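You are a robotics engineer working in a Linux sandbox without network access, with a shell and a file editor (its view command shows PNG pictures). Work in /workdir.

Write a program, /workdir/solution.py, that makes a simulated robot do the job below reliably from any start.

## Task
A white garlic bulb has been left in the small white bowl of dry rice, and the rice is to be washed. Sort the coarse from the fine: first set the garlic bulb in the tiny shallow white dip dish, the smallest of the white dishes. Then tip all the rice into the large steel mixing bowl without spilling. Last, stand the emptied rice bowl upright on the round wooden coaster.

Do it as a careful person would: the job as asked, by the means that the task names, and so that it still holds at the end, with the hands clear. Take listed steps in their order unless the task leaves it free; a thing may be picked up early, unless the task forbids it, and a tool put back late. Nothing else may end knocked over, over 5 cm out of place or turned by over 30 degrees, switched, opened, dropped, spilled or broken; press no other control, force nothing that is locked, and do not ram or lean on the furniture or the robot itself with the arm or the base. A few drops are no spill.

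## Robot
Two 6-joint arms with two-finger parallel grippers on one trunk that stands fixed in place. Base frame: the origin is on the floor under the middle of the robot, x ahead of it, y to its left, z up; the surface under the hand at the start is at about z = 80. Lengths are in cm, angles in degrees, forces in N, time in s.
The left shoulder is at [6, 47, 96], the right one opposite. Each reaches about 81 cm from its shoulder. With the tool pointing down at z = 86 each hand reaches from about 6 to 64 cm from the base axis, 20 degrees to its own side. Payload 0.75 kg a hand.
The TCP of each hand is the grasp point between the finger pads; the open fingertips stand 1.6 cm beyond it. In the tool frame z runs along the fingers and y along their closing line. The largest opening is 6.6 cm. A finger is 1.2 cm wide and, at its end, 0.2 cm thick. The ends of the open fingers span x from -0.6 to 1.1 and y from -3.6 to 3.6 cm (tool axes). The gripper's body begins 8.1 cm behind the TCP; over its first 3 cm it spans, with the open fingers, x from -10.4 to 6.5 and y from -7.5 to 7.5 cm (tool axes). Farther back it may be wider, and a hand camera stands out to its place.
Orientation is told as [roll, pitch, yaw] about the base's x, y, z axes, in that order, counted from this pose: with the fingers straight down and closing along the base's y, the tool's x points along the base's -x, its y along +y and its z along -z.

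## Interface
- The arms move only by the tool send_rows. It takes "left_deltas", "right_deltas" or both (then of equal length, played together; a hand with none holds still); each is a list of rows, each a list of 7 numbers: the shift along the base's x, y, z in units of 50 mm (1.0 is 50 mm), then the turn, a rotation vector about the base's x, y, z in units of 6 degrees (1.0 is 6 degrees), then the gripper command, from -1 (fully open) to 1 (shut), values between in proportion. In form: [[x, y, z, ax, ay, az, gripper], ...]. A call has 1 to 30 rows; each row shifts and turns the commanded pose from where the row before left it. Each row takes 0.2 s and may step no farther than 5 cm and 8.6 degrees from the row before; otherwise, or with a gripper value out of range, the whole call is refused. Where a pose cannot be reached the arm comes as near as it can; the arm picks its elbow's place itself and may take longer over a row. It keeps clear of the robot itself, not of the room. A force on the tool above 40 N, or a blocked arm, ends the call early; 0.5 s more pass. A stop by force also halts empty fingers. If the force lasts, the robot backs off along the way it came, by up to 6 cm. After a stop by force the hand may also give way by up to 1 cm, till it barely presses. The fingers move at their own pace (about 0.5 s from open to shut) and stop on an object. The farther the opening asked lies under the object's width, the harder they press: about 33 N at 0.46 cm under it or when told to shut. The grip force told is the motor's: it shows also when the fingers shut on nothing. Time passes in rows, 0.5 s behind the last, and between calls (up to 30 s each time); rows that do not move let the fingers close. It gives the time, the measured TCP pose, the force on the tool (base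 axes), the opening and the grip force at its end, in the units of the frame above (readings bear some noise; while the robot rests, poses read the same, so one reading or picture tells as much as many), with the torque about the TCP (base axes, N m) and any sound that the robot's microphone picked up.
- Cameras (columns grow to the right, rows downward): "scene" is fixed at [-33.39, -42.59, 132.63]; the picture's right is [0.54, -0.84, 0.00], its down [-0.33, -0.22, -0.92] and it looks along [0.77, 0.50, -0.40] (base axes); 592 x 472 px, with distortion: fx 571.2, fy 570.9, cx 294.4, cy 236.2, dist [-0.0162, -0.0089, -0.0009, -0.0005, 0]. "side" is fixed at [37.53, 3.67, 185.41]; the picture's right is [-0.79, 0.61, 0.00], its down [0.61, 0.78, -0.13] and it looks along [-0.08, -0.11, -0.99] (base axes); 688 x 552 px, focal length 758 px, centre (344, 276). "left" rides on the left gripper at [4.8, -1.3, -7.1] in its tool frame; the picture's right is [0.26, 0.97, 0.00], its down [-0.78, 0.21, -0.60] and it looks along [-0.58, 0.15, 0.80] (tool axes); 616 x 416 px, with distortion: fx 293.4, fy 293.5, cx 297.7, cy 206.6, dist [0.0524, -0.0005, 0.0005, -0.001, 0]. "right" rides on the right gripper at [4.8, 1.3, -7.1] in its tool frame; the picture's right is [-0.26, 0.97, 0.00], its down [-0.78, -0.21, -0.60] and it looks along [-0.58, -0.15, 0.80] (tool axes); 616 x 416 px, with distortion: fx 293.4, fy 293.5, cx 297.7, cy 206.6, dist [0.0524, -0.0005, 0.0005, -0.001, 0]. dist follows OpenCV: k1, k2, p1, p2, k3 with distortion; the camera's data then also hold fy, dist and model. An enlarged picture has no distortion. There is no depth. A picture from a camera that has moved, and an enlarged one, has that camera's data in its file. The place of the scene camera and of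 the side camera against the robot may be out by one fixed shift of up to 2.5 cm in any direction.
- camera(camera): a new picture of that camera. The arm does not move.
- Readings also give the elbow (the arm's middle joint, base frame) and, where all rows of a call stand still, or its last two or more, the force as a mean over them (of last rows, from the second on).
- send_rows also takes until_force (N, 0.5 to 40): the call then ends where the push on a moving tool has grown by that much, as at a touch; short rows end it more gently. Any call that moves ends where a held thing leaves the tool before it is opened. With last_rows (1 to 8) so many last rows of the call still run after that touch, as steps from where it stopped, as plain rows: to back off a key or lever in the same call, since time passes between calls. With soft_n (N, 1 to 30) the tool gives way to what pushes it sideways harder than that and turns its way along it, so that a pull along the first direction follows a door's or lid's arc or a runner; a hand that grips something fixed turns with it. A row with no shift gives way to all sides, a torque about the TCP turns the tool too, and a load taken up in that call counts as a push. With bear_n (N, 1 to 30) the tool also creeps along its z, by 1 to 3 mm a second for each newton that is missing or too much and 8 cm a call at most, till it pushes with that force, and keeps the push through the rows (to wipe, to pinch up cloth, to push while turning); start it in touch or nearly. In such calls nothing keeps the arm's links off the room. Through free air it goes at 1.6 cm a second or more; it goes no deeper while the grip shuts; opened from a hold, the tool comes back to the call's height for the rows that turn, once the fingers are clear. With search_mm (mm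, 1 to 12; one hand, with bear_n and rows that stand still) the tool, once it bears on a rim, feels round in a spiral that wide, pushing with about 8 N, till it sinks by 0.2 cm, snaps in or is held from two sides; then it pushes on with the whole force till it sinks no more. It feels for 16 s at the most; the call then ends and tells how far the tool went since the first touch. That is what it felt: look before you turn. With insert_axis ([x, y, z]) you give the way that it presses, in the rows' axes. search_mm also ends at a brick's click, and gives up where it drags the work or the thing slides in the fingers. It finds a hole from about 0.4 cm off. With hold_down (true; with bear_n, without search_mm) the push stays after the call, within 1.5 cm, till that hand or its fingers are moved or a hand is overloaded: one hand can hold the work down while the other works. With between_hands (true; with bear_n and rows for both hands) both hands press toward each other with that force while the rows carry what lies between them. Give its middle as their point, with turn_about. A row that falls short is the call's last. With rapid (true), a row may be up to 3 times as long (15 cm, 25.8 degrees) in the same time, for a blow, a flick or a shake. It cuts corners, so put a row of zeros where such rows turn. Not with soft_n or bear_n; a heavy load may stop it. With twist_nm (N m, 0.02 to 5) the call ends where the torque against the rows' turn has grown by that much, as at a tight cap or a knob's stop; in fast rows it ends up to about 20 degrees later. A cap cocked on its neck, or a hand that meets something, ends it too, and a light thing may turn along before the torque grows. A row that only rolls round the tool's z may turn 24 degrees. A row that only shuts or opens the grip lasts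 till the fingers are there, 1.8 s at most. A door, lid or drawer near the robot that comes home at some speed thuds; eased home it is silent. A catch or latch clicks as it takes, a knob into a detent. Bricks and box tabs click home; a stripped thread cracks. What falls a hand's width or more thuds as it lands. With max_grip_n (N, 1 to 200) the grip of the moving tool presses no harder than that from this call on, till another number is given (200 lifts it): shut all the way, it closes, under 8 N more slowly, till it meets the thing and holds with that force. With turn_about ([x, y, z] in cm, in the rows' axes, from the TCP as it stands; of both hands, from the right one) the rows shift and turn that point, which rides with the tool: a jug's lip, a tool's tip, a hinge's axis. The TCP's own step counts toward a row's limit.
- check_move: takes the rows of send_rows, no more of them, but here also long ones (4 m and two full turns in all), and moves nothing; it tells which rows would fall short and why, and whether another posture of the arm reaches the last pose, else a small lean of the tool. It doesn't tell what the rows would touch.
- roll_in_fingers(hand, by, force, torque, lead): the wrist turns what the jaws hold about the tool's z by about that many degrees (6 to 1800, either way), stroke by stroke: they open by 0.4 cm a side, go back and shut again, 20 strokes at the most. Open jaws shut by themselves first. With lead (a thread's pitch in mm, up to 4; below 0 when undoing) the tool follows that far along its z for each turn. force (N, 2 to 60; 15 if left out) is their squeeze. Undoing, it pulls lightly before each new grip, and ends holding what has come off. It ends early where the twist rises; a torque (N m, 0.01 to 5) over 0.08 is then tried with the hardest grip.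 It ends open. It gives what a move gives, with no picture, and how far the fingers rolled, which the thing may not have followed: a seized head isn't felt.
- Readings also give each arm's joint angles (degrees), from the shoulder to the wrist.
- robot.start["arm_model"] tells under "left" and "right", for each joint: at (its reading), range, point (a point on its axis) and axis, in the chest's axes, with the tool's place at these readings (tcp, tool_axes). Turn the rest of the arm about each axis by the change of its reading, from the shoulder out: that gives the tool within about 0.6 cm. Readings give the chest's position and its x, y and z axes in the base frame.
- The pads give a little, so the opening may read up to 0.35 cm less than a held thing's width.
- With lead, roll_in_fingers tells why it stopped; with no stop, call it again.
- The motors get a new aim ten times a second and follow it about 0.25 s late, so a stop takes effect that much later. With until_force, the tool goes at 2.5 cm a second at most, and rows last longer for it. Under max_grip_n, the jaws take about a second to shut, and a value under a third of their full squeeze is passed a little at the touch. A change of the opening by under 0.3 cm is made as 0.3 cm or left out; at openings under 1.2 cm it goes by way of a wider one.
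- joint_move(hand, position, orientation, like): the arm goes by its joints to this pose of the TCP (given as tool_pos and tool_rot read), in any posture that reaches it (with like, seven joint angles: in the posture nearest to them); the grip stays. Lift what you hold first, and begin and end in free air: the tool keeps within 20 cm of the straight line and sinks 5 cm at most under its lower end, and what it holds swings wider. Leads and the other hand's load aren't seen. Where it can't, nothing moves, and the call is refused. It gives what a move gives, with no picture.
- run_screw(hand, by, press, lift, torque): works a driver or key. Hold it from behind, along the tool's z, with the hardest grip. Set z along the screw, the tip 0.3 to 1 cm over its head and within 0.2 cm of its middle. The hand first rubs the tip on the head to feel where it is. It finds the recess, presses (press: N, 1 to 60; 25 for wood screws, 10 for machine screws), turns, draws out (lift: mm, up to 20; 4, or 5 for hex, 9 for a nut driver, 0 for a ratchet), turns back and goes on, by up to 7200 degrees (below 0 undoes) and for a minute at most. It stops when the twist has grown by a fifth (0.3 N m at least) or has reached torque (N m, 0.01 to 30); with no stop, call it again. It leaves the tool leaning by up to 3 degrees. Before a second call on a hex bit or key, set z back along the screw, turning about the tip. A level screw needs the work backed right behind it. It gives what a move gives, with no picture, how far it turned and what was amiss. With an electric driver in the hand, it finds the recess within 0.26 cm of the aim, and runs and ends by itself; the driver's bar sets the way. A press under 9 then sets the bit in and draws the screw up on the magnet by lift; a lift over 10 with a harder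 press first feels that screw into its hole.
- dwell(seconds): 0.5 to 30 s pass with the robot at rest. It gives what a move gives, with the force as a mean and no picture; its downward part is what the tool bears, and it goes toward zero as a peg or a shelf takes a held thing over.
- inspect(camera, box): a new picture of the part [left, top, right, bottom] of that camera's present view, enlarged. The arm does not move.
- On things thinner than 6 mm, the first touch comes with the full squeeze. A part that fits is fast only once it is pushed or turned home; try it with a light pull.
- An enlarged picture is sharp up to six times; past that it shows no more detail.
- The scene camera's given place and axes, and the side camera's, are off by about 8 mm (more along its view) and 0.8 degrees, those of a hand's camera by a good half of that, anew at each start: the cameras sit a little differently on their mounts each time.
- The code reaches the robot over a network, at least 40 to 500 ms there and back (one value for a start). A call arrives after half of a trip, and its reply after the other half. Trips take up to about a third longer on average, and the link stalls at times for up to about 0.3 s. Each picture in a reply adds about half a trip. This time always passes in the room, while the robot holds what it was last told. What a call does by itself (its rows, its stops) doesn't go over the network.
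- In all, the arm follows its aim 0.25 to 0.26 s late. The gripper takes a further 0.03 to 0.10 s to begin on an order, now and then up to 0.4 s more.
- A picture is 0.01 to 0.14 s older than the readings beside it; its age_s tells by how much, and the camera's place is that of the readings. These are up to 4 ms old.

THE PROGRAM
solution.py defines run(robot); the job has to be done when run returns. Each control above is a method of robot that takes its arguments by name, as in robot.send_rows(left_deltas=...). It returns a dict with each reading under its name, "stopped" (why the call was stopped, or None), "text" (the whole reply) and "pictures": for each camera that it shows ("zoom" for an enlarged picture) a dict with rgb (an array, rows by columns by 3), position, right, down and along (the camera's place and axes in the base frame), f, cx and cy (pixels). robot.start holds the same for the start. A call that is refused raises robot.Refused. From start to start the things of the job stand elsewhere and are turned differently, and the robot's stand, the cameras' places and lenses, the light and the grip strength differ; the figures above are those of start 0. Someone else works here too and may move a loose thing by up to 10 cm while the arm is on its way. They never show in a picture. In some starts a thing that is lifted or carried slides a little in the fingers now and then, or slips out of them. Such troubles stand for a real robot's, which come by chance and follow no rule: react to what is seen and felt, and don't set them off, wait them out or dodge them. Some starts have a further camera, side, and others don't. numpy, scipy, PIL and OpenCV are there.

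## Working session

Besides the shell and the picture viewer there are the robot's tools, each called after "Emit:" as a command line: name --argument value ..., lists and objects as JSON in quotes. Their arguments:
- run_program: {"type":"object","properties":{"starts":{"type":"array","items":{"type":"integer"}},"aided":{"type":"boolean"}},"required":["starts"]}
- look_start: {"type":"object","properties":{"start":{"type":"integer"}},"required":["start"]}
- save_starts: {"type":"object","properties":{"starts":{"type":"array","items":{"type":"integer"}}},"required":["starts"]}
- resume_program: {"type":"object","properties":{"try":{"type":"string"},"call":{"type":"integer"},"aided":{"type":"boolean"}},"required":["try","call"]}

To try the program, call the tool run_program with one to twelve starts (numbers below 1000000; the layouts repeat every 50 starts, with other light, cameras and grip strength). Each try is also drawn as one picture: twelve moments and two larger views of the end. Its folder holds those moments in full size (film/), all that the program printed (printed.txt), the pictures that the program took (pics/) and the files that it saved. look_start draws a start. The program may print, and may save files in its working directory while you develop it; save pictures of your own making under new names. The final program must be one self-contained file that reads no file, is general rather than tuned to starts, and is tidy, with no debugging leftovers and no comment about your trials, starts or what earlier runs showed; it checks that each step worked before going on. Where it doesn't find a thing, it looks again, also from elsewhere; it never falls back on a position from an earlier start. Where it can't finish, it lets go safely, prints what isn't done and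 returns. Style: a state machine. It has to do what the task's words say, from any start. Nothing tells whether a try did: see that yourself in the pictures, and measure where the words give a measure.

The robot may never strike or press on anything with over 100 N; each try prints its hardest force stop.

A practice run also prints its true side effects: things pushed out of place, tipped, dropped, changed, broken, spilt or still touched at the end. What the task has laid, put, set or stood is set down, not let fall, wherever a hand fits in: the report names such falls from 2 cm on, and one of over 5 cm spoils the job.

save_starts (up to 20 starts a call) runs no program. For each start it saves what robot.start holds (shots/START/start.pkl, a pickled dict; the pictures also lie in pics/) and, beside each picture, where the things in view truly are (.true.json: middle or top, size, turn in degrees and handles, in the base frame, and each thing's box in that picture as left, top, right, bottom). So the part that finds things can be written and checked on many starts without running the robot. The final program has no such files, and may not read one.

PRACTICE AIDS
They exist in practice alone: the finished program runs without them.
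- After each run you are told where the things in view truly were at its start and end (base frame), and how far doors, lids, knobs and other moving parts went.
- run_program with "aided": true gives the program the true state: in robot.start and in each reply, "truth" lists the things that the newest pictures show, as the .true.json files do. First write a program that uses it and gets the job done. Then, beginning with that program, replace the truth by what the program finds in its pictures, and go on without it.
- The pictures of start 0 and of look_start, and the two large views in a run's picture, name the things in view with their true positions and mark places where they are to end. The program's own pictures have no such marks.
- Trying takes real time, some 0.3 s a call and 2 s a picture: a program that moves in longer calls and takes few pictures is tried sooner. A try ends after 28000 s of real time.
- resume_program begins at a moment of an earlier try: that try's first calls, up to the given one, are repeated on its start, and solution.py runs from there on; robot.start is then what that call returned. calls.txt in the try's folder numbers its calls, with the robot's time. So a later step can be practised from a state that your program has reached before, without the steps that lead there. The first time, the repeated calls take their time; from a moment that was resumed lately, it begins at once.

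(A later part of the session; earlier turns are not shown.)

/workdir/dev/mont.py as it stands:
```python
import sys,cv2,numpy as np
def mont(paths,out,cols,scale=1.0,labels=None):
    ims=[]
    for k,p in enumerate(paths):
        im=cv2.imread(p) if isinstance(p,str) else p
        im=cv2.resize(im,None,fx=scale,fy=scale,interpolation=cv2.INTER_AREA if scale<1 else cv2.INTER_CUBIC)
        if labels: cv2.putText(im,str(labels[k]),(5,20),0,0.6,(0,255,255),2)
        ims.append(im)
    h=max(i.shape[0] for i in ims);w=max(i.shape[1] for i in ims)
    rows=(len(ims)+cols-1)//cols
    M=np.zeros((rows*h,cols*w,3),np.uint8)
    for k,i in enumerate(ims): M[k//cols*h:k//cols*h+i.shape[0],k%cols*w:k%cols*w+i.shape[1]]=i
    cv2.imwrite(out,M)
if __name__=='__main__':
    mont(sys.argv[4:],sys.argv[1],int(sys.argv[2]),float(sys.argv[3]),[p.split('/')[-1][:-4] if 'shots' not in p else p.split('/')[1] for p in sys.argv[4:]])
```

Emit:
run_program --starts '[7]' --aided true

```text
start 7: the program ran to its end; ended at 56 s after 52 calls; force stops 0; side effects: dip dish was pushed out of place; dip dish is still touched; garlic does not stay where it was left; dip dish does not stay where it was left; picture: runs/007_start7/film.png
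truly, at the start (base frame, cm): garlic bulb middle [45.0, -22.0, 83.3], turned -90.0 degrees; dip dish middle [36.3, -6.1, 81.5], turned 18.0 degrees; small rice bowl middle [45.0, -22.0, 82.8], turned -90.0 degrees; steel mixing bowl middle [43.0, 16.0, 86.2], turned -90.0 degrees; round wooden coaster middle [52.0, -10.0, 80.7], turned -90.0 degrees; scrap of leek skin middle [29.0, 62.3, 80.1], turned -85.0 degrees; bamboo chopping board middle [45.4, 64.5, 80.9], turned -90.0 degrees; leek middle [56.1, 58.6, 82.9], turned -90.0 degrees
truly, at the end (base frame, cm): garlic bulb middle [44.7, -21.5, 95.1], turned -88.0 degrees; dip dish middle [44.5, -22.1, 93.1], turned 16.0 degrees; small rice bowl middle [45.0, -22.0, 82.8], turned -90.0 degrees; steel mixing bowl middle [43.0, 16.0, 86.2], turned -90.0 degrees; round wooden coaster middle [52.0, -10.0, 80.7], turned -90.0 degrees; induction plate heat dial middle [61.4, -36.0, 83.7], turned to 210.0 degrees (shut 210.0, open 0.0); tomato middle [60.2, -1.2, 82.6]; tomato middle [60.6, 8.7, 82.6]; induction plate middle [79.0, -28.0, 83.2], turned -90.0 degrees; wok middle [81.7, -32.8, 93.1], turned -82.0 degrees; scrap of leek skin middle [29.0, 62.3, 80.1], turned -85.0 degrees; measuring jug middle [75.5, 0.5, 87.2], turned 110.0 degrees; bamboo chopping board middle [45.4, 64.5, 80.9], turned -90.0 degrees; leek middle [56.1, 58.6, 82.9], turned -90.0 degrees; kitchen scale tare button middle [62.8, 16.4, 81.9], slid to -0.0 (shut 0.0, open 0.2)
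truly, parts that move: induction plate heat dial turns from 210 (shut) to 0 (open) degrees: 210 at the start, 210 to 210 on the way, 210 at the end; kitchen scale tare button slides from 0 (shut) to 2 (open) mm: -0 at the start, -0 to -0 on the way, -0 at the end; top drawer slides from 0 (shut) to 475 (open) mm: 0 at the start, 0 to 0 on the way, 0 at the end; second drawer slides from 0 (shut) to 475 (open) mm: 0 at the start, 0 to 0 on the way, 0 at the end
Traceback (most recent call last):
  File "solution.py", line 675, in run
    try: _run(_Proxy(robot))
         ~~~~^^^^^^^^^^^^^^^
  File "solution.py", line 649, in run
    zoom(robot,'side',B+UP*5,14)
                      ~^~~~~
TypeError: unsupported operand type(s) for +: 'NoneType' and 'float'
```

```bash
cd /workdir; tail -n +26 runs/007_start7/notes.txt | grep -v 'camera\|inspect'; python3 dev/mont.py /tmp/m1.png 4 0.75 $(ls runs/007_start7/pics/*.png | tail -16)
```

```text
     located True tool [35.63 -6.21 96.36] shift [ 0.15 -0.15 -0.03] tilt [-3.33 -1.17  1.1 ]
dish [36.07 -6.12 80.36]
  #16 20.60 r 7 [44.96, -21.58, 96.6] [3.9, 0.2, 31.8] F [16.7, 11.2, 0.9] w 6.60 0.00 
     located True tool [ 44.9  -21.64  96.51] shift [-0.06 -0.06 -0.09] tilt [-3.76 -0.14  1.33]
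bowl [ 44.76 -21.92  79.93]
  #18 21.80 r 2 [45.38, -21.71, 92.15] [3.1, -2.0, 31.5] F [2.4, 0.5, 5.8] w 6.60 0.00 
     located True tool [ 45.3  -21.73  92.09] shift [-0.08 -0.02 -0.06] tilt [-3.69 -0.09  1.68]
bowl [ 44.77 -21.92  79.91]
  #20 23.10 r 2 [45.06, -21.71, 88.44] [3.0, -2.1, 31.1] F [2.1, 1.6, 5.4] w 6.60 0.00 
     located True tool [ 44.96 -21.71  88.39] shift [-0.1   0.   -0.05] tilt [-3.58 -0.04  2.  ]
bowl [ 44.78 -21.92  79.91]
  #22 24.70 r 4 [45.16, -21.67, 86.03] [3.4, -1.4, 30.6] F [-2.7, -0.8, 4.8] w 6.60 0.10 
err [-0.04  0.05 -0.13]
  #23 25.80 r 3 [45.38, -21.79, 84.93] [3.0, -2.2, 30.5] F [1.6, 1.9, 6.1] w 6.60 0.10 
err [ 0.18 -0.07  0.17]
  #24 27.00 r 3 [45.2, -21.61, 83.59] [3.0, -2.2, 30.8] F [-5.9, -6.6, 7.0] w 6.55 0.00 
err [0.   0.11 0.13]
     located True tool [ 45.01 -21.6   83.6 ] shift [-0.19  0.01  0.01] tilt [-3.49  0.11  2.28]
       truth garlic bulb [45.2, -21.9, 83.8] 2 [81.1, 86.4]
       truth dip dish [36.3, -6.1, 81.5] 0 [80.0, 83.0]
       truth small rice bowl [45.0, -22.0, 82.9] 1 [80.0, 85.8]
  #27 29.20 r 5 [45.08, -21.58, 83.25] [3.0, -1.8, 30.8] F [-0.6, -2.5, 4.1] w 5.45 13.10 
     located True tool [ 44.92 -21.56  83.23] shift [-0.16  0.02 -0.02] tilt [-3.45  0.07  2.35]
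  #29 31.40 r 7 [45.3, -21.79, 86.13] [2.6, -1.6, 30.3] F [-0.3, 0.6, -9.4] w 5.42 13.60 
     located True tool [ 45.19 -21.78  86.05] shift [-0.11  0.01 -0.08] tilt [-3.52  0.02  2.12]
       truth garlic bulb [45.4, -22.0, 86.7] 3 [83.9, 89.4]
       truth dip dish [36.3, -6.1, 81.5] 0 [80.0, 83.0]
       truth small rice bowl [45.0, -22.0, 82.8] 0 [80.0, 85.7]
  #32 33.70 r 7 [45.24, -21.63, 92.67] [3.4, -1.8, 30.1] F [0.5, 0.1, -8.6] w 5.40 13.20 
     located True tool [ 45.16 -21.66  92.57] shift [-0.08 -0.03 -0.1 ] tilt [-3.67 -0.1   1.66]
       truth garlic bulb [45.3, -21.9, 93.1] 3 [90.4, 95.9]
       truth dip dish [36.3, -6.1, 81.5] 0 [80.0, 83.0]
       truth small rice bowl [45.0, -22.0, 82.8] 0 [80.0, 85.7]
  #35 36.60 r 10 [36.39, -5.93, 92.34] [2.7, -2.2, 31.2] F [-11.3, -16.2, -2.7] w 5.40 13.10 
     located True tool [36.48 -6.09 92.31] shift [ 0.09 -0.16 -0.03] tilt [-3.31 -1.13  1.42]
  #37 39.20 r 9 [36.23, -5.78, 87.33] [3.5, -0.5, 31.1] F [1.3, 2.9, 5.4] w 5.40 13.60 
err [-0.06 -0.03 -0.06]
  #38 40.60 r 4 [36.46, -5.73, 85.3] [3.4, -0.9, 31.2] F [1.5, 0.9, 4.5] w 5.40 13.50 
err [ 0.17  0.02 -0.09]
  #39 41.50 r 2 [36.14, -5.65, 84.4] [3.6, -0.8, 31.5] F [1.8, 1.7, 5.2] w 5.40 13.90 
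err [-0.15  0.1   0.01]
  #40 42.30 r 1 [36.1, -5.73, 83.93] [3.5, -0.7, 31.3] F [1.2, 1.8, 4.7] w 5.40 13.60 
err [-0.19  0.02  0.04]
  #41 43.00 r 1 [36.1, -5.76, 83.51] [3.5, -0.8, 31.3] F [1.9, 1.9, 4.2] w 5.40 13.30 
err [-0.19 -0.01  0.12]
  #42 43.80 r 1 [36.31, -5.63, 83.1] [3.3, -1.1, 31.4] F [-9.8, -12.6, 2.8] w 5.40 13.70 
err [0.02 0.12 0.11]
     located True tool [36.3  -5.74 83.07] shift [-0.01 -0.11 -0.03] tilt [-3.22 -0.95  2.09]
       truth garlic bulb [36.4, -5.9, 83.5] 3 [80.8, 86.3]
       truth dip dish [36.3, -6.1, 81.5] 0 [80.0, 83.0]
       truth small rice bowl [45.0, -22.0, 82.8] 0 [80.0, 85.7]
  #45 50.10 r 3 [36.44, -5.53, 83.13] [3.6, -1.6, 31.3] F [1.3, 2.6, 6.8] w 5.83 0.00 
  #46 51.60 r 5 [36.3, -5.83, 85.75] [3.1, -0.7, 30.7] F [-0.8, 0.6, -10.3] w 5.90 0.00 
  #47 52.60 r 2 [36.37, -5.83, 85.89] [3.1, -0.8, 30.7] F [3.7, 6.3, -8.6] w 6.20 0.00 
  #48 54.00 r 4 [36.51, -5.83, 95.31] [3.1, -0.9, 30.3] F [0.4, 0.3, -9.8] w 6.20 0.00 
     located True tool [36.62 -6.   95.24] shift [ 0.11 -0.17 -0.07] tilt [-3.32 -1.1   1.14]
       truth garlic bulb [36.8, -5.8, 95.3] 7 [92.4, 98.2]
       truth dip dish [36.6, -6.5, 93.4] 6 [91.4, 95.4]
       truth small rice bowl [45.0, -22.0, 82.8] 0 [80.0, 85.7]
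  #51 56.10 r 6 [44.48, -21.46, 95.21] [3.9, -0.9, 31.6] F [18.7, 11.2, -1.2] w 6.20 0.20 
     located True tool [ 44.42 -21.53  95.1 ] shift [-0.06 -0.07 -0.11] tilt [-3.72 -0.13  1.48]
bowl None
Traceback (most recent call last):
  File "solution.py", line 675, in run
    try: _run(_Proxy(robot))
         ~~~~^^^^^^^^^^^^^^^
  File "solution.py", line 649, in run
    zoom(robot,'side',B+UP*5,14)
                      ~^~~~~
TypeError: unsupported operand type(s) for +: 'NoneType' and 'float'

cpu 6.47
```

View /tmp/m1.png

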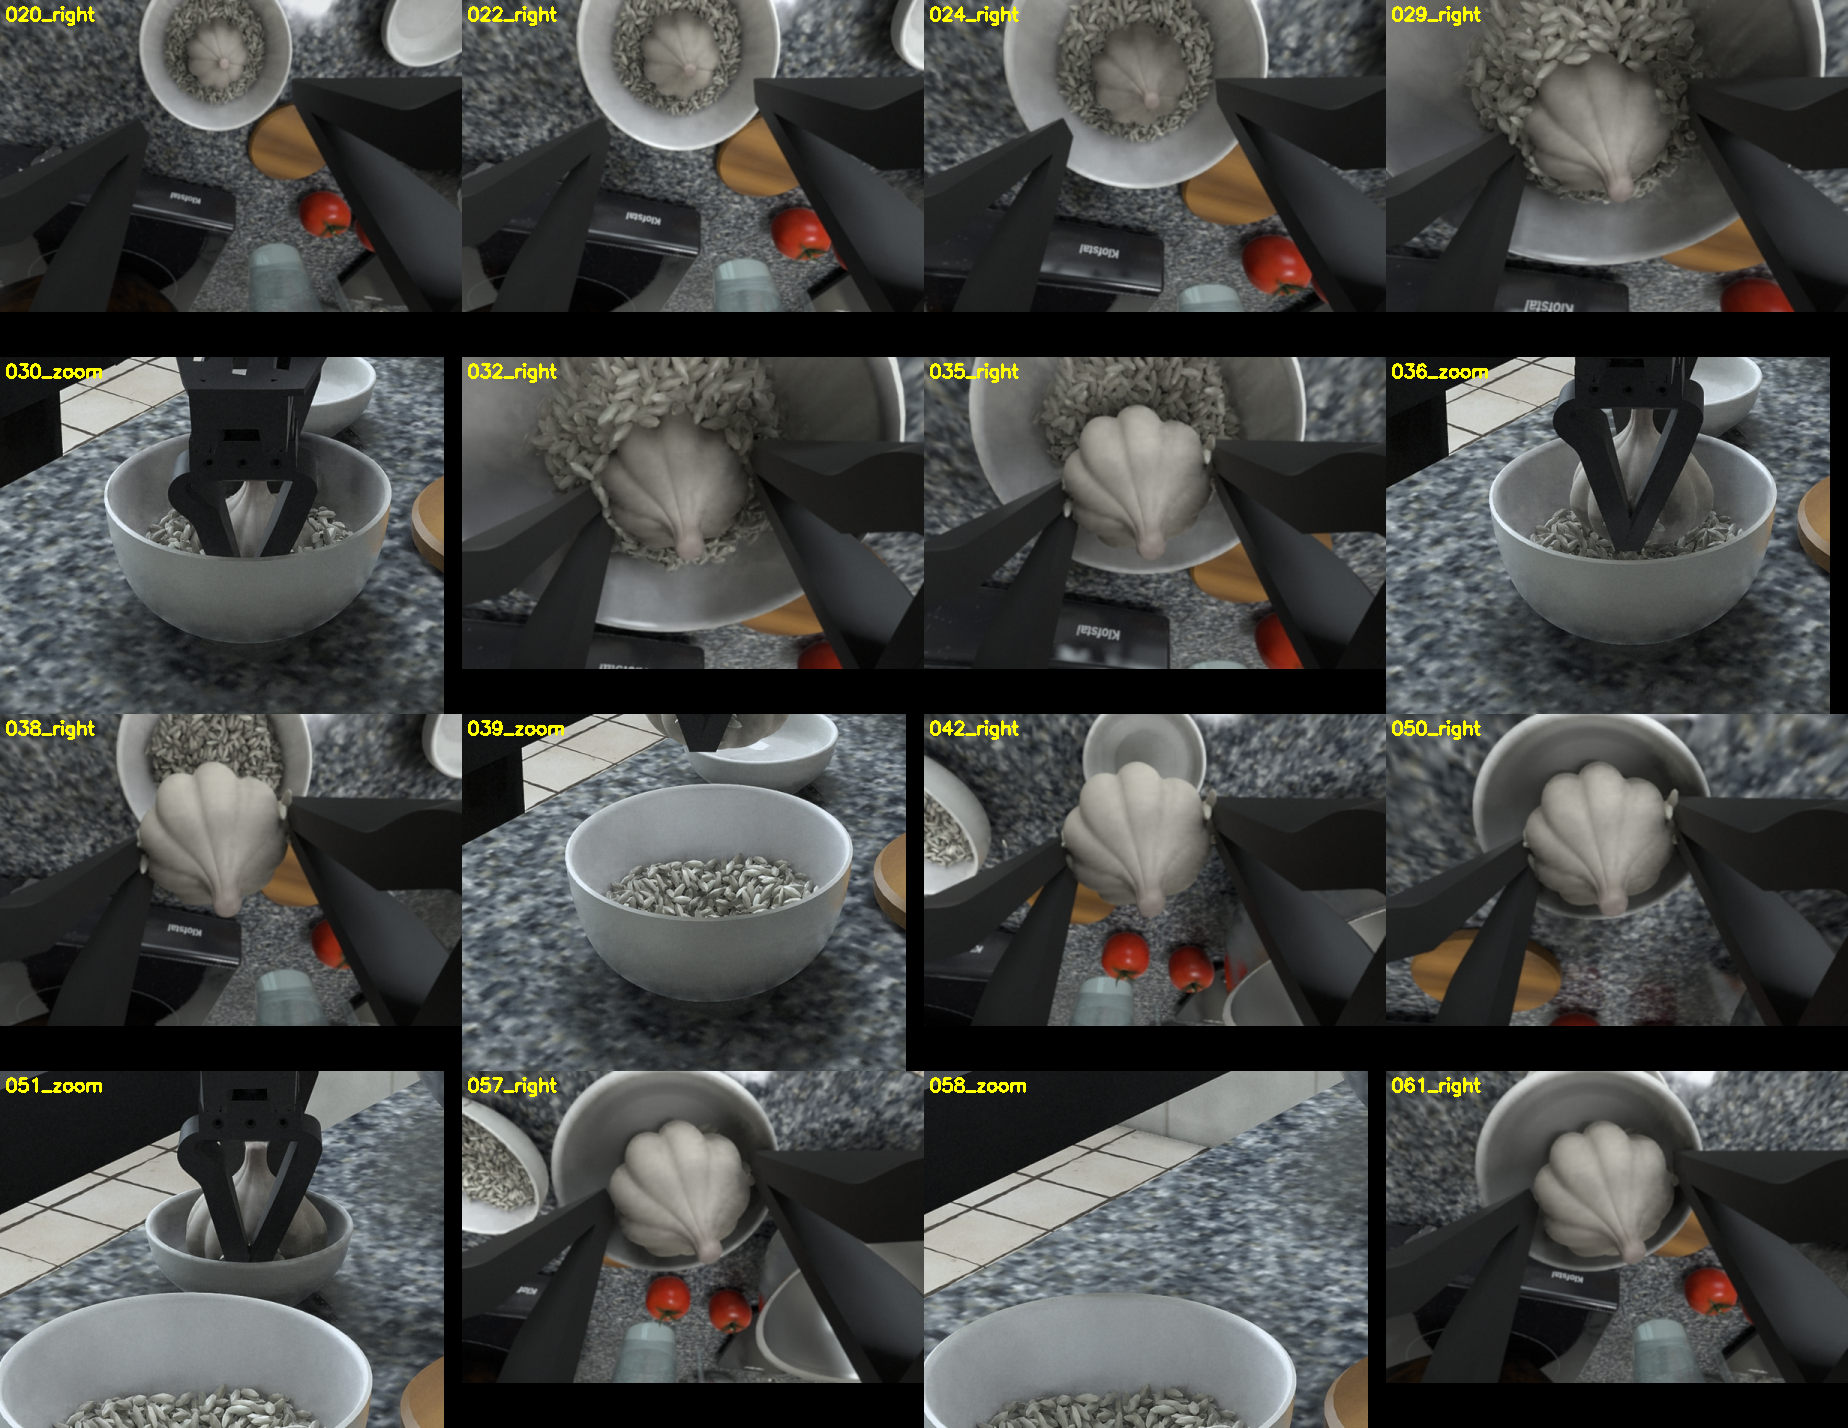

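```bash
cd /workdir && ls -la . src dev runs && cat src/p0_head.py src/p1_geom.py
```

```text
.:
total 68
drwxr-xr-x  9 agent agent  4096 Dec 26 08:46 .
drwxr-xr-x 22 root  root   4096 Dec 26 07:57 ..
drwxr-xr-x  2 agent agent  4096 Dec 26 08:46 __pycache__
drwxr-xr-x  2 agent agent  4096 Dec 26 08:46 dev
drwxr-xr-x  2 agent agent  4096 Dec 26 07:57 pics
drwxr-xr-x  9 agent agent  4096 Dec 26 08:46 runs
drwxr-xr-x 62 agent agent  4096 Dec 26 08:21 shots
-rw-r--r--  1 agent agent 31252 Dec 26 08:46 solution.py
drwxr-xr-x  2 agent agent  4096 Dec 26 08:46 src
drwxr-xr-x  3 agent agent  4096 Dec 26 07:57 start0

dev:
total 80
drwxr-xr-x 2 agent agent 4096 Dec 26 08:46 .
drwxr-xr-x 9 agent agent 4096 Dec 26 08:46 ..
-rw-r--r-- 1 agent agent  556 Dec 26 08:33 an1.py
-rw-r--r-- 1 agent agent 4766 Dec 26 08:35 ba.py
-rw-r--r-- 1 agent agent 3858 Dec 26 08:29 base.py
-rwxr-xr-x 1 agent agent  173 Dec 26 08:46 build.sh
-rw-r--r-- 1 agent agent  529 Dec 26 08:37 f1.py
-rw-r--r-- 1 agent agent 4385 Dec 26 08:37 f2.py
-rw-r--r-- 1 agent agent 1709 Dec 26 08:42 logwrap.py
-rw-r--r-- 1 agent agent  826 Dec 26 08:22 mont.py
-rw-r--r-- 1 agent agent 2101 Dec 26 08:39 prof.py
-rw-r--r-- 1 agent agent  927 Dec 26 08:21 tab.py
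-rw-r--r-- 1 agent agent 1448 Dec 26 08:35 vis.py
-rw-r--r-- 1 agent agent 2377 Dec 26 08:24 x1.py
-rw-r--r-- 1 agent agent 1073 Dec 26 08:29 x2.py
-rw-r--r-- 1 agent agent  631 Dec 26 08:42 x3.py
-rw-r--r-- 1 agent agent 2529 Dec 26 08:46 x4.py
-rw-r--r-- 1 agent agent 1122 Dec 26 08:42 xs.py

runs:
total 36
drwxr-xr-x 9 agent agent 4096 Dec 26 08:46 .
drwxr-xr-x 9 agent agent 4096 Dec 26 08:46 ..
drwxr-xr-x 4 agent agent 4096 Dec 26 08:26 004_start1
drwxr-xr-x 4 agent agent 4096 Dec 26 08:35 005_start1
drwxr-xr-x 4 agent agent 4096 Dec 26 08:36 005_start3
drwxr-xr-x 4 agent agent 4096 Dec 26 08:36 005_start8
drwxr-xr-x 4 agent agent 4096 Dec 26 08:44 006_start1
drwxr-xr-x 4 agent agent 4096 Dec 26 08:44 006_start45
drwxr-xr-x 4 agent agent 4096 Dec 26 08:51 007_start7

src:
total 48
drwxr-xr-x 2 agent agent  4096 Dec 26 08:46 .
drwxr-xr-x 9 agent agent  4096 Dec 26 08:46 ..
-rw-r--r-- 1 agent agent  1191 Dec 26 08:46 p0_head.py
-rw-r--r-- 1 agent agent  4234 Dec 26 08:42 p1_geom.py
-rw-r--r-- 1 agent agent 11162 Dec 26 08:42 p2_view.py
-rw-r--r-- 1 agent agent  4251 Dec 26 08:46 p3_find.py
-rw-r--r-- 1 agent agent  5054 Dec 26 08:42 p4_hand.py
"""Garlic into the dip dish, rice into the steel bowl, rice bowl onto the coaster.

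The arms' readings are a few degrees off, so every picture of a hand camera is
located on the speckled counter top, and the camera's mount is measured on the
fingertips. All poses are in that counter frame: cm, degrees, the top at z = 80.
"""
from collections import namedtuple

import cv2
import numpy as np
from scipy.ndimage import gaussian_filter1d, map_coordinates
from scipy.optimize import least_squares
from scipy.spatial.transform import Rotation

TOP = 80.0
UP = np.array([0.0, 0.0, 1.0])
TOOL_DOWN = np.diag([-1.0, 1.0, -1.0])
FULL_OPENING = 6.6

# Round things: radius and height of the rim, and the outline as (radius, height) from the rim down.
Kind = namedtuple("Kind", "name radius height outline")
BOWL = Kind("rice bowl", 5.8, 5.7, ((5.8, 5.65), (5.73, 4.9), (5.56, 4.1), (5.3, 3.3), (4.93, 2.5), (4.4, 1.7),
                                    (3.55, 0.9), (2.6, 0.0)))
DISH = Kind("dip dish", 4.2, 3.0, ((4.2, 2.85), (4.06, 2.1), (3.63, 1.3), (2.9, 0.5), (2.4, 0.0)))
STEEL = Kind("steel bowl", 12.9, 12.5, ((12.9, 12.4),))
COASTER = Kind("coaster", 5.4, 1.4, ((5.4, 1.2), (5.4, 0.2)))


# ------------------------------------------------------------------ geometry

def turn(rotvec):
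    """Rotation matrix (or matrices) of a rotation vector in degrees."""
    return Rotation.from_rotvec(rotvec, degrees=True).as_matrix()


def rotvec_of(matrix):
    return Rotation.from_matrix(matrix).as_rotvec(degrees=True)


def about(axis, angle):
    return turn(np.multiply.outer(angle, np.eye(3)["xyz".index(axis)]))


def heading(angle):
    """Level unit vector(s) at this angle from the x axis."""
    a = np.radians(angle)
    return np.stack([np.cos(a), np.sin(a), np.zeros_like(a)], -1)


def bearing(vector):
    return np.degrees(np.arctan2(vector[..., 1], vector[..., 0]))


def wrap(angle):
    return (angle + 180.0) % 360.0 - 180.0


def at_height(point, z):
    return np.array([point[0], point[1], z])


def apart(a, b):
    return float(np.hypot(a[0] - b[0], a[1] - b[1]))


def nearest_rotation(matrix):
    u, _, vt = np.linalg.svd(matrix)
    return u @ vt


class Pose(namedtuple("Pose", "p R")):
    """A place and its axes (the columns of R)."""

    def __matmul__(self, other):
        return Pose(self.p + self.R @ other.p, self.R @ other.R)

    def inverse(self):
        return Pose(-self.R.T @ self.p, self.R.T)

    def carry(self, points):
        return self.p + np.asarray(points) @ self.R.T

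    def shifted(self, shift):
        return Pose(self.p + shift, self.R)

    def toward(self, other, share):
        return Pose(self.p + share * (other.p - self.p),
                    turn(share * rotvec_of(other.R @ self.R.T)) @ self.R)

    def distance(self, other):
        """How far away the other pose is, in cm and in degrees."""
        return np.linalg.norm(other.p - self.p), np.linalg.norm(rotvec_of(other.R @ self.R.T))


class Arm:
    """Waist, shoulder, elbow and a three-joint wrist; all angles are 0 with the arm straight up."""

    def __init__(self, model, chest):
        shoulder, elbow, wrist = (np.array(model["point"][i]) for i in (1, 3, 5))
        tcp = np.array(model["tcp"])
        self.shoulder = shoulder + chest
        self.upper = np.linalg.norm(elbow - shoulder)
        self.fore = np.linalg.norm(wrist - elbow)
        self.hand = np.linalg.norm(tcp - wrist)
        self.start = Pose(tcp + chest, nearest_rotation(np.array(model["tool_axes"]).T))
        used = [0, 1, 3, 4, 5, 6]
        self.limits = np.array(model["range"])[used]
        zero = self.angles(self.start) - np.array(model["at"])[used]
        self.limits[[1, 2, 4]] += zero[[1, 2, 4], None]

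    def wrist(self, pose):
        return pose.p - self.hand * pose.R[..., 2]

    def angles(self, pose):
        """Joint angles of one pose, or of a stack of poses."""
        reach = self.wrist(pose) - self.shoulder
        out, up = np.hypot(reach[..., 0], reach[..., 1]), reach[..., 2]
        cosine = (out ** 2 + up ** 2 - self.upper ** 2 - self.fore ** 2) / (2 * self.upper * self.fore)
        bend = np.arccos(np.clip(cosine, -1, 1))
        lean = np.arctan2(out, up) - np.arctan2(self.fore * np.sin(bend), self.upper + self.fore * np.cos(bend))
        waist, lean, bend = bearing(reach), np.degrees(lean), np.degrees(bend)
        w = np.swapaxes(about("z", waist) @ about("y", lean + bend), -1, -2) @ pose.R
        wrist = np.degrees([np.arctan2(w[..., 1, 2], w[..., 0, 2]),
                            np.arccos(np.clip(w[..., 2, 2], -1, 1)),
                            np.arctan2(w[..., 2, 1], -w[..., 2, 0])])
        return np.stack([waist, lean, bend, *wrist], -1)

    def pose(self, q):
        upper = about("z", q[0]) @ about("y", q[1])
        fore = upper @ about("y", q[2])
        tool = fore @ about("z", q[3]) @ about("y", q[4]) @ about("z", q[5])
        return Pose(self.shoulder + self.upper * upper[:, 2] + self.fore * fore[:, 2] + self.hand * tool[:, 2], tool)

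    def slack(self, pose):
        """What is left of the arm's reach at a pose, in cm; five degrees of a joint's range count as 1 cm."""
        q = self.angles(pose)
        joints = np.minimum(q - self.limits[:, 0], self.limits[:, 1] - q).min(-1) / 5
        stretch = self.upper + self.fore - np.linalg.norm(self.wrist(pose) - self.shoulder, axis=-1)
        return np.minimum(joints, stretch)
```

```bash
cd /workdir && cat src/p2_view.py src/p3_find.py
```

```text
# ------------------------------------------------------------------ pictures

def sample(image, uv):
    return map_coordinates(image, [uv[..., 1], uv[..., 0]], order=1, mode="nearest")


def blur(image, sigma):
    return cv2.GaussianBlur(image, (0, 0), sigma)


def told_pose(picture):
    axes = np.array([picture["right"], picture["down"], picture["along"]]).T
    return Pose(np.array(picture["position"], float), nearest_rotation(axes))


class Lens:
    def __init__(self, picture):
        f = picture["f"]
        self.matrix = np.array([[f, 0, picture["cx"]], [0, picture.get("fy", f), picture["cy"]], [0, 0, 1.0]])
        self.dist = np.array(picture.get("dist", np.zeros(5)), float)

    def pixels(self, points):
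        """Pixels of points that are given in the camera's axes."""
        depth = np.maximum(points[..., 2], 1e-3)
        x, y = np.clip(points[..., 0] / depth, -3, 3), np.clip(points[..., 1] / depth, -3, 3)
        k1, k2, p1, p2, _ = self.dist
        r2 = x * x + y * y
        radial = 1 + k1 * r2 + k2 * np.minimum(r2, 2) ** 2
        x, y = (x * radial + 2 * p1 * x * y + p2 * (r2 + 2 * x * x),
                y * radial + 2 * p2 * x * y + p1 * (r2 + 2 * y * y))
        return np.stack([x, y], -1) * np.diag(self.matrix)[:2] + self.matrix[:2, 2]


class Grid:
    """A level raster over a part of the counter."""

    def __init__(self, low, high, step):
        self.low, self.step = np.floor(np.array(low[:2]) / step) * step, step
        columns, rows = np.ceil((np.array(high[:2]) - self.low) / step).astype(int)
        self.shape = (rows, columns)

    @classmethod
    def around(cls, centre, half, step):
        return cls(np.array(centre[:2]) - half, np.array(centre[:2]) + half, step)

    def points(self, z):
        rows, columns = np.indices(self.shape)
        return np.stack([self.low[0] + columns * self.step, self.low[1] + rows * self.step,
                         np.full(self.shape, z)], -1)

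    def place(self, cell):
        return self.low + np.asarray(cell, float) * self.step

    def best(self, score):
        row, column = np.unravel_index(np.argmax(score), self.shape)
        return self.place((column, row)), float(score[row, column])


class View:
    """A hand camera's picture, with the camera's pose and the pixels that nothing on the hand hides."""

    def __init__(self, picture, pose):
        self.rgb = picture["rgb"].astype(np.float32)
        self.grey = cv2.cvtColor(self.rgb, cv2.COLOR_RGB2GRAY)
        self.lens = Lens(picture)
        self.pose = pose
        self.clear = np.ones(self.grey.shape, np.uint8)

    def pixels(self, points):
        return self.lens.pixels((np.asarray(points) - self.pose.p) @ self.pose.R)

    def hide(self, points):
        """Leave out the convex body with these corners."""
        ahead = (points - self.pose.p) @ self.pose.R[:, 2] > 0.5
        if ahead.sum() >= 3:
            cv2.fillConvexPoly(self.clear, cv2.convexHull(self.pixels(points[ahead]).astype(np.int32)), 0)

    def shows(self, points):
        uv = self.pixels(points)
        return map_coordinates(self.clear, [uv[..., 1], uv[..., 0]], order=0) > 0

    def plan(self, image, grid, z):
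        """The image as seen straight down onto the level z, and where it is valid."""
        points = grid.points(z)
        uv = self.pixels(points).astype(np.float32)
        ray = points - self.pose.p
        steep = -ray[..., 2] > 0.3 * np.linalg.norm(ray, axis=-1)
        valid = cv2.remap(self.clear, uv, None, cv2.INTER_NEAREST) & steep
        return cv2.remap(image, uv, None, cv2.INTER_LINEAR, borderMode=cv2.BORDER_REPLICATE), valid


def finger_outline():
    """Points on the three edges that outline each open finger, the edges' directions, and the finger's side."""
    near, far = np.array([0.93, 3.29, 1.6]), np.array([-0.07, 3.27, 1.6])
    edges = [(near + 2.5 * np.array([0.21, 0.40, -1]), near, 32), (near, far, 8),
             (far, far + 3 * np.array([-0.326, 0.079, -1]), 32)]
    rows = [(np.array([1, side, 1]) * (a + t * (b - a)), np.array([1, side, 1]) * (b - a), side)
            for side in (1, -1) for a, b, count in edges for t in np.linspace(0.11, 0.89, count)]
    return [np.array(column) for column in zip(*rows)]


def finger_corners(opening, side):
    """Corners of a convex body round one finger, in the tool frame."""
    sections = [(1.8, -0.3, 1.15, 0.4), (-1.5, -1.3, 1.85, 1.6), (-3.5, -2.0, 2.4, 3.6), (-6.3, -2.0, 2.0, 3.6)]
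    return np.array([(x, side * (opening / 2 + y), z) for z, x0, x1, thick in sections
                     for x in (x0, x1) for y in (-0.2, thick)])


def measure_mount(views, nominal):
    """The camera's pose in the tool frame, from the outline of the dark, open fingers; None if it isn't seen."""
    lens = views[0].lens
    image = np.max([view.grey for view in views], axis=0)
    points, along, side = finger_outline()

    def mount(x):
        return Pose(nominal.p + x[:3], turn(x[3:]) @ nominal.R)

    def outline(x):
        camera = mount(x)
        uv = lens.pixels((points - camera.p) @ camera.R)
        tangent = lens.pixels((points + 0.02 * along - camera.p) @ camera.R) - uv
        tangent /= np.linalg.norm(tangent, axis=1, keepdims=True)
        return uv, np.stack([-tangent[:, 1], tangent[:, 0]], 1) * side[:, None]

    across = np.arange(-1.3, 1.31, 0.08)
    shifts = np.stack(np.meshgrid(across, across, np.arange(-1.5, 1.51, 0.15)), -1).reshape(-1, 3) @ nominal.R.T
    uv = lens.pixels((points - nominal.p - shifts[:, None]) @ nominal.R)
    outward = outline(np.zeros(6))[1]
    light = np.log(blur(image, 1.0) + 10)
    contrast = np.clip(sample(light, uv + 2.5 * outward) - sample(light, uv - 2.5 * outward), -0.5, 0.7).mean(1)
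    if contrast.max() < 0.35:
        return None
    x = np.r_[shifts[contrast.argmax()], 0, 0, 0]
    for span in (5, 3, 2):
        uv, outward = outline(x)
        offsets = np.arange(-span - 2, span + 2.01, 0.25)
        profile = sample(image, uv[:, None] + outward[:, None] * offsets[:, None])
        profile = profile.reshape(-1, 4, len(offsets)).mean(1)
        slope = gaussian_filter1d(profile, 3, axis=1, order=1) / np.sqrt(profile + 10)
        edge = uv + outward * np.repeat(offsets[slope[:, 8:-8].argmax(1) + 8], 4)[:, None]

        def misfit(x):
            off = ((outline(x)[0] - edge) * outward).sum(1).reshape(-1, 4).mean(1)
            return np.r_[off / 0.4, x[:3] / 2, x[3:] / 0.8]

        x = least_squares(misfit, x, loss="cauchy").x
    return mount(x)


class Counter:
    """A map of the counter top's speckles, on which pictures are located."""

    Spots = namedtuple("Spots", "places rays looks")
    MIN_MATCHES = 15

    def __init__(self):
        self.sift = cv2.SIFT_create(1500, contrastThreshold=0.02)
        self.sheets = []

    @staticmethod
    def onto_top(pose, rays):
        way = rays @ pose.R.T
        return pose.p[:2] + way[:, :2] * ((TOP - pose.p[2]) / way[:, 2:])

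    def spots(self, view):
        grid = Grid.around(view.pose.p + 12 * view.pose.R[:, 2], 30, 0.1)
        plan, valid = view.plan(view.grey, grid, TOP)
        keys, looks = self.sift.detectAndCompute(plan.astype(np.uint8), cv2.erode(valid, np.ones((9, 9))))
        places = grid.place(np.array([key.pt for key in keys]).reshape(-1, 2))
        rays = (np.c_[places, np.full(len(places), TOP)] - view.pose.p) @ view.pose.R
        return self.Spots(places, rays, looks)

    def match(self, a, b, within):
        """Indices of the spots that two sheets share and that lie in one plane."""
        if min(len(a.places), len(b.places)) < self.MIN_MATCHES:
            return None
        pairs = np.array([(m.queryIdx, m.trainIdx) for m, second in cv2.BFMatcher().knnMatch(a.looks, b.looks, k=2)
                          if m.distance < 0.78 * second.distance], int).reshape(-1, 2)
        pairs = pairs[np.linalg.norm(a.places[pairs[:, 0]] - b.places[pairs[:, 1]], axis=1) < within]
        if len(pairs) < self.MIN_MATCHES:
            return None
        _, flat = cv2.findHomography(a.places[pairs[:, 0]], b.places[pairs[:, 1]], cv2.RANSAC, 0.12)
        if flat is None or flat.sum() < self.MIN_MATCHES:
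            return None
        pairs = pairs[flat.ravel() > 0]
        return pairs[:: 1 + len(pairs) // 80].T

    def build(self, groups):
        """Locate the first views on each other; each group is of one hand and has much the same error."""
        views = [view for group in groups for view in group]
        owner = [i for i, group in enumerate(groups) for _ in group]
        sheets = [self.spots(view) for view in views]
        links = [(i, j, sheets[i].rays[pairs[0]], sheets[j].rays[pairs[1]])
                 for i in range(len(views)) for j in range(i)
                 if (pairs := self.match(sheets[i], sheets[j], 9.0)) is not None]

        def poses(x):
            own = x.reshape(-1, 6)[:len(views)]
            return [Pose(view.pose.p + d, R @ view.pose.R) for view, d, R in zip(views, own[:, :3], turn(own[:, 3:]))]

        def misfit(x, spread):
            now = poses(x)
            own, common = np.split(x.reshape(-1, 6), [len(views)])
            gaps = [(self.onto_top(now[i], a) - self.onto_top(now[j], b)) * 30 / (now[i].p[2] - TOP)
                    for i, j, a, b in links]
            gaps = np.concatenate(gaps + [np.zeros((0, 2))]).ravel() / spread
            return np.r_[gaps / (1 + gaps ** 2) ** 0.25, ((own - common[owner]) / np.repeat([0.15, 0.6], 3)).ravel(),
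                         (common / np.repeat([0.8, 4.0], 3)).ravel()]

        x = np.zeros(6 * (len(views) + len(groups)))
        for spread in (0.4, 0.06):
            x = least_squares(misfit, x, args=(spread,), max_nfev=15).x
        for view, pose, sheet in zip(views, poses(x), sheets):
            view.pose = pose
            self.sheets.append(sheet._replace(places=self.onto_top(pose, sheet.rays)))
        return len(links)

    def locate(self, view, remember):
        """Put the view's pose right; False if too little of the known counter shows."""
        sheet = self.spots(view)
        found = [(sheet.rays[pairs[0]], known.places[pairs[1]]) for known in self.sheets
                 if (pairs := self.match(sheet, known, 5.0)) is not None]
        if not found:
            return False
        rays, places = (np.concatenate(column) for column in zip(*found))

        def pose(x):
            return Pose(view.pose.p + x[:3], turn(x[3:]) @ view.pose.R)

        def misfit(x, spread):
            gaps = (self.onto_top(pose(x), rays) - places).ravel() / spread
            return np.r_[gaps, x[:3] / 0.7, x[3:] / 1.5]

        x = np.zeros(6)
        for spread in (0.5, 0.08):
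            x = least_squares(misfit, x, args=(spread,), loss="soft_l1").x
        agreeing = np.linalg.norm(self.onto_top(pose(x), rays) - places, axis=1) < 0.15
        if agreeing.sum() < max(25, 0.5 * len(rays)) or np.linalg.norm(x[:3]) > 3 or np.linalg.norm(x[3:]) > 8:
            return False
        view.pose = pose(x)
        if remember and len(self.sheets) < 16:
            self.sheets.append(sheet._replace(places=self.onto_top(view.pose, sheet.rays)))
        return True


# ------------------------------------------------------------------ finding things

def ramp(value, low, high):
    return np.clip((value - low) / (high - low), 0, 1)


def surface(view, kind):
    """For each pixel, how much it looks like what the thing is made of (0 to 1)."""
    red, green, blue = cv2.split(blur(view.rgb, 1.0) + 4)
    warmth = (red - blue) / (red + blue)
    if kind is COASTER:
        return ramp(warmth, 0.15, 0.3) * ramp(green / red, 0.4, 0.5) * ramp(green / red, 0.95, 0.85)
    light = np.log(blur(view.grey, 0.8) + 10)
    speckle = blur(np.abs(light - blur(light, 2.5)), 2.5)
    pale = ramp(np.abs(warmth), 0.25, 0.15)
    if kind is STEEL:
        return pale * ramp(speckle, 0.05, 0.025) * ramp(green, 25, 45)
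    granite = np.median(view.grey[view.clear > 0])
    return pale * ramp(blur(view.grey, 1.0) / min(granite, 100), 1.15, 1.5)


def ring_mean(image, radius, twofold=False):
    """For each cell, the mean of the image on the ring round it; twofold weighs it by twice the direction."""
    size = int(radius) + 2
    y, x = np.mgrid[-size:size + 1, -size:size + 1]
    ring = np.clip(1.5 - np.abs(np.hypot(x, y) - radius), 0, 1)
    ring /= ring.sum()
    if not twofold:
        return cv2.filter2D(image.astype(np.float32), -1, ring, borderType=cv2.BORDER_CONSTANT)
    twice = 2 * np.arctan2(y, x)
    return sum(cv2.filter2D(part.astype(np.float32), -1, ring * weight, borderType=cv2.BORDER_CONSTANT)
               for part, weight in ((image.real, np.cos(twice)), (image.imag, np.sin(twice))))


def rim_scores(views, kind, grid):
    """For each cell, how well the views show the thing's rim round it (about 1 at best)."""
    total, seen = np.zeros(grid.shape), np.zeros(grid.shape)
    z, radius, gap = TOP + kind.height, kind.radius / grid.step, (1.6 if kind is STEEL else 0.6) / grid.step
    for view in views:
        stuff = surface(view, kind)
        shade, valid = view.plan(stuff if kind is COASTER else np.log(view.grey + 10), grid, z)
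        stuff = view.plan(stuff, grid, z)[0]
        dy, dx = np.gradient(blur(shade, 0.8))
        edge = (dx + 1j * dy) ** 2 / (dx * dx + dy * dy + 0.02 ** 2)
        outside = np.maximum(ring_mean(valid, radius + 2 * gap), 0.2)
        inside = np.maximum(ring_mean(valid, radius - gap), 0.2)
        share = ring_mean(valid, radius)
        contrast = (ring_mean(stuff * valid, radius - gap) / inside
                    - 0.6 * ring_mean(stuff * valid, radius + 2 * gap) / outside)
        total += share * (0.6 * ring_mean(edge * valid, radius - 0.5, True) + 0.5 * share * contrast)
        seen += share * share
    return total / (seen + 0.08)


def fit_outline(view, kind, centre):
    """The middle of the thing's foot, from its outline; None if too little of the outline is there."""
    image = surface(view, kind) if kind is COASTER else np.log(view.grey + 10)
    outward = heading(np.arange(0.0, 360.0, 3.0))
    radii, heights = np.array(kind.outline).T
    foot, eye = at_height(centre, TOP), view.pose.p
    for span in (0.6, 0.3):
        scale = (eye[2] - foot[2] - kind.height) / (eye[2] - foot[2] - heights)
        level = (scale * radii + (1 - scale) * (outward @ (eye - foot))[:, None]).argmax(1)
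        expected = foot + outward * radii[level, None] + UP * heights[level, None]
        offsets = np.arange(-span - 0.1, span + 0.101, 0.02)
        lines = expected[:, None] + outward[:, None] * offsets[:, None]
        drop = -gaussian_filter1d(sample(image, view.pixels(lines)), 2.5, axis=1, order=1)[:, 5:-5]
        visible = view.shows(lines).all(1)
        sharp = visible & (drop.max(1) > 0.02)
        if sharp.sum() < 25:
            return None
        rays = (expected + outward * offsets[5:-5][drop.argmax(1), None] - eye)[sharp]
        on = level[sharp]

        def misfit(x):
            points = eye[:2] + rays[:, :2] * ((x[2] + heights[on] - eye[2]) / rays[:, 2])[:, None]
            return np.r_[np.linalg.norm(points - x[:2], axis=1) - radii[on], (x[2] - TOP) * 0.2] / 0.04

        fit = least_squares(misfit, foot, loss="cauchy")
        foot = fit.x
    agreeing = (np.abs(fit.fun[:-1]) < 2.5).sum()
    return foot if agreeing >= max(25, 0.45 * visible.sum()) and abs(foot[2] - TOP) < 1.0 else None
```

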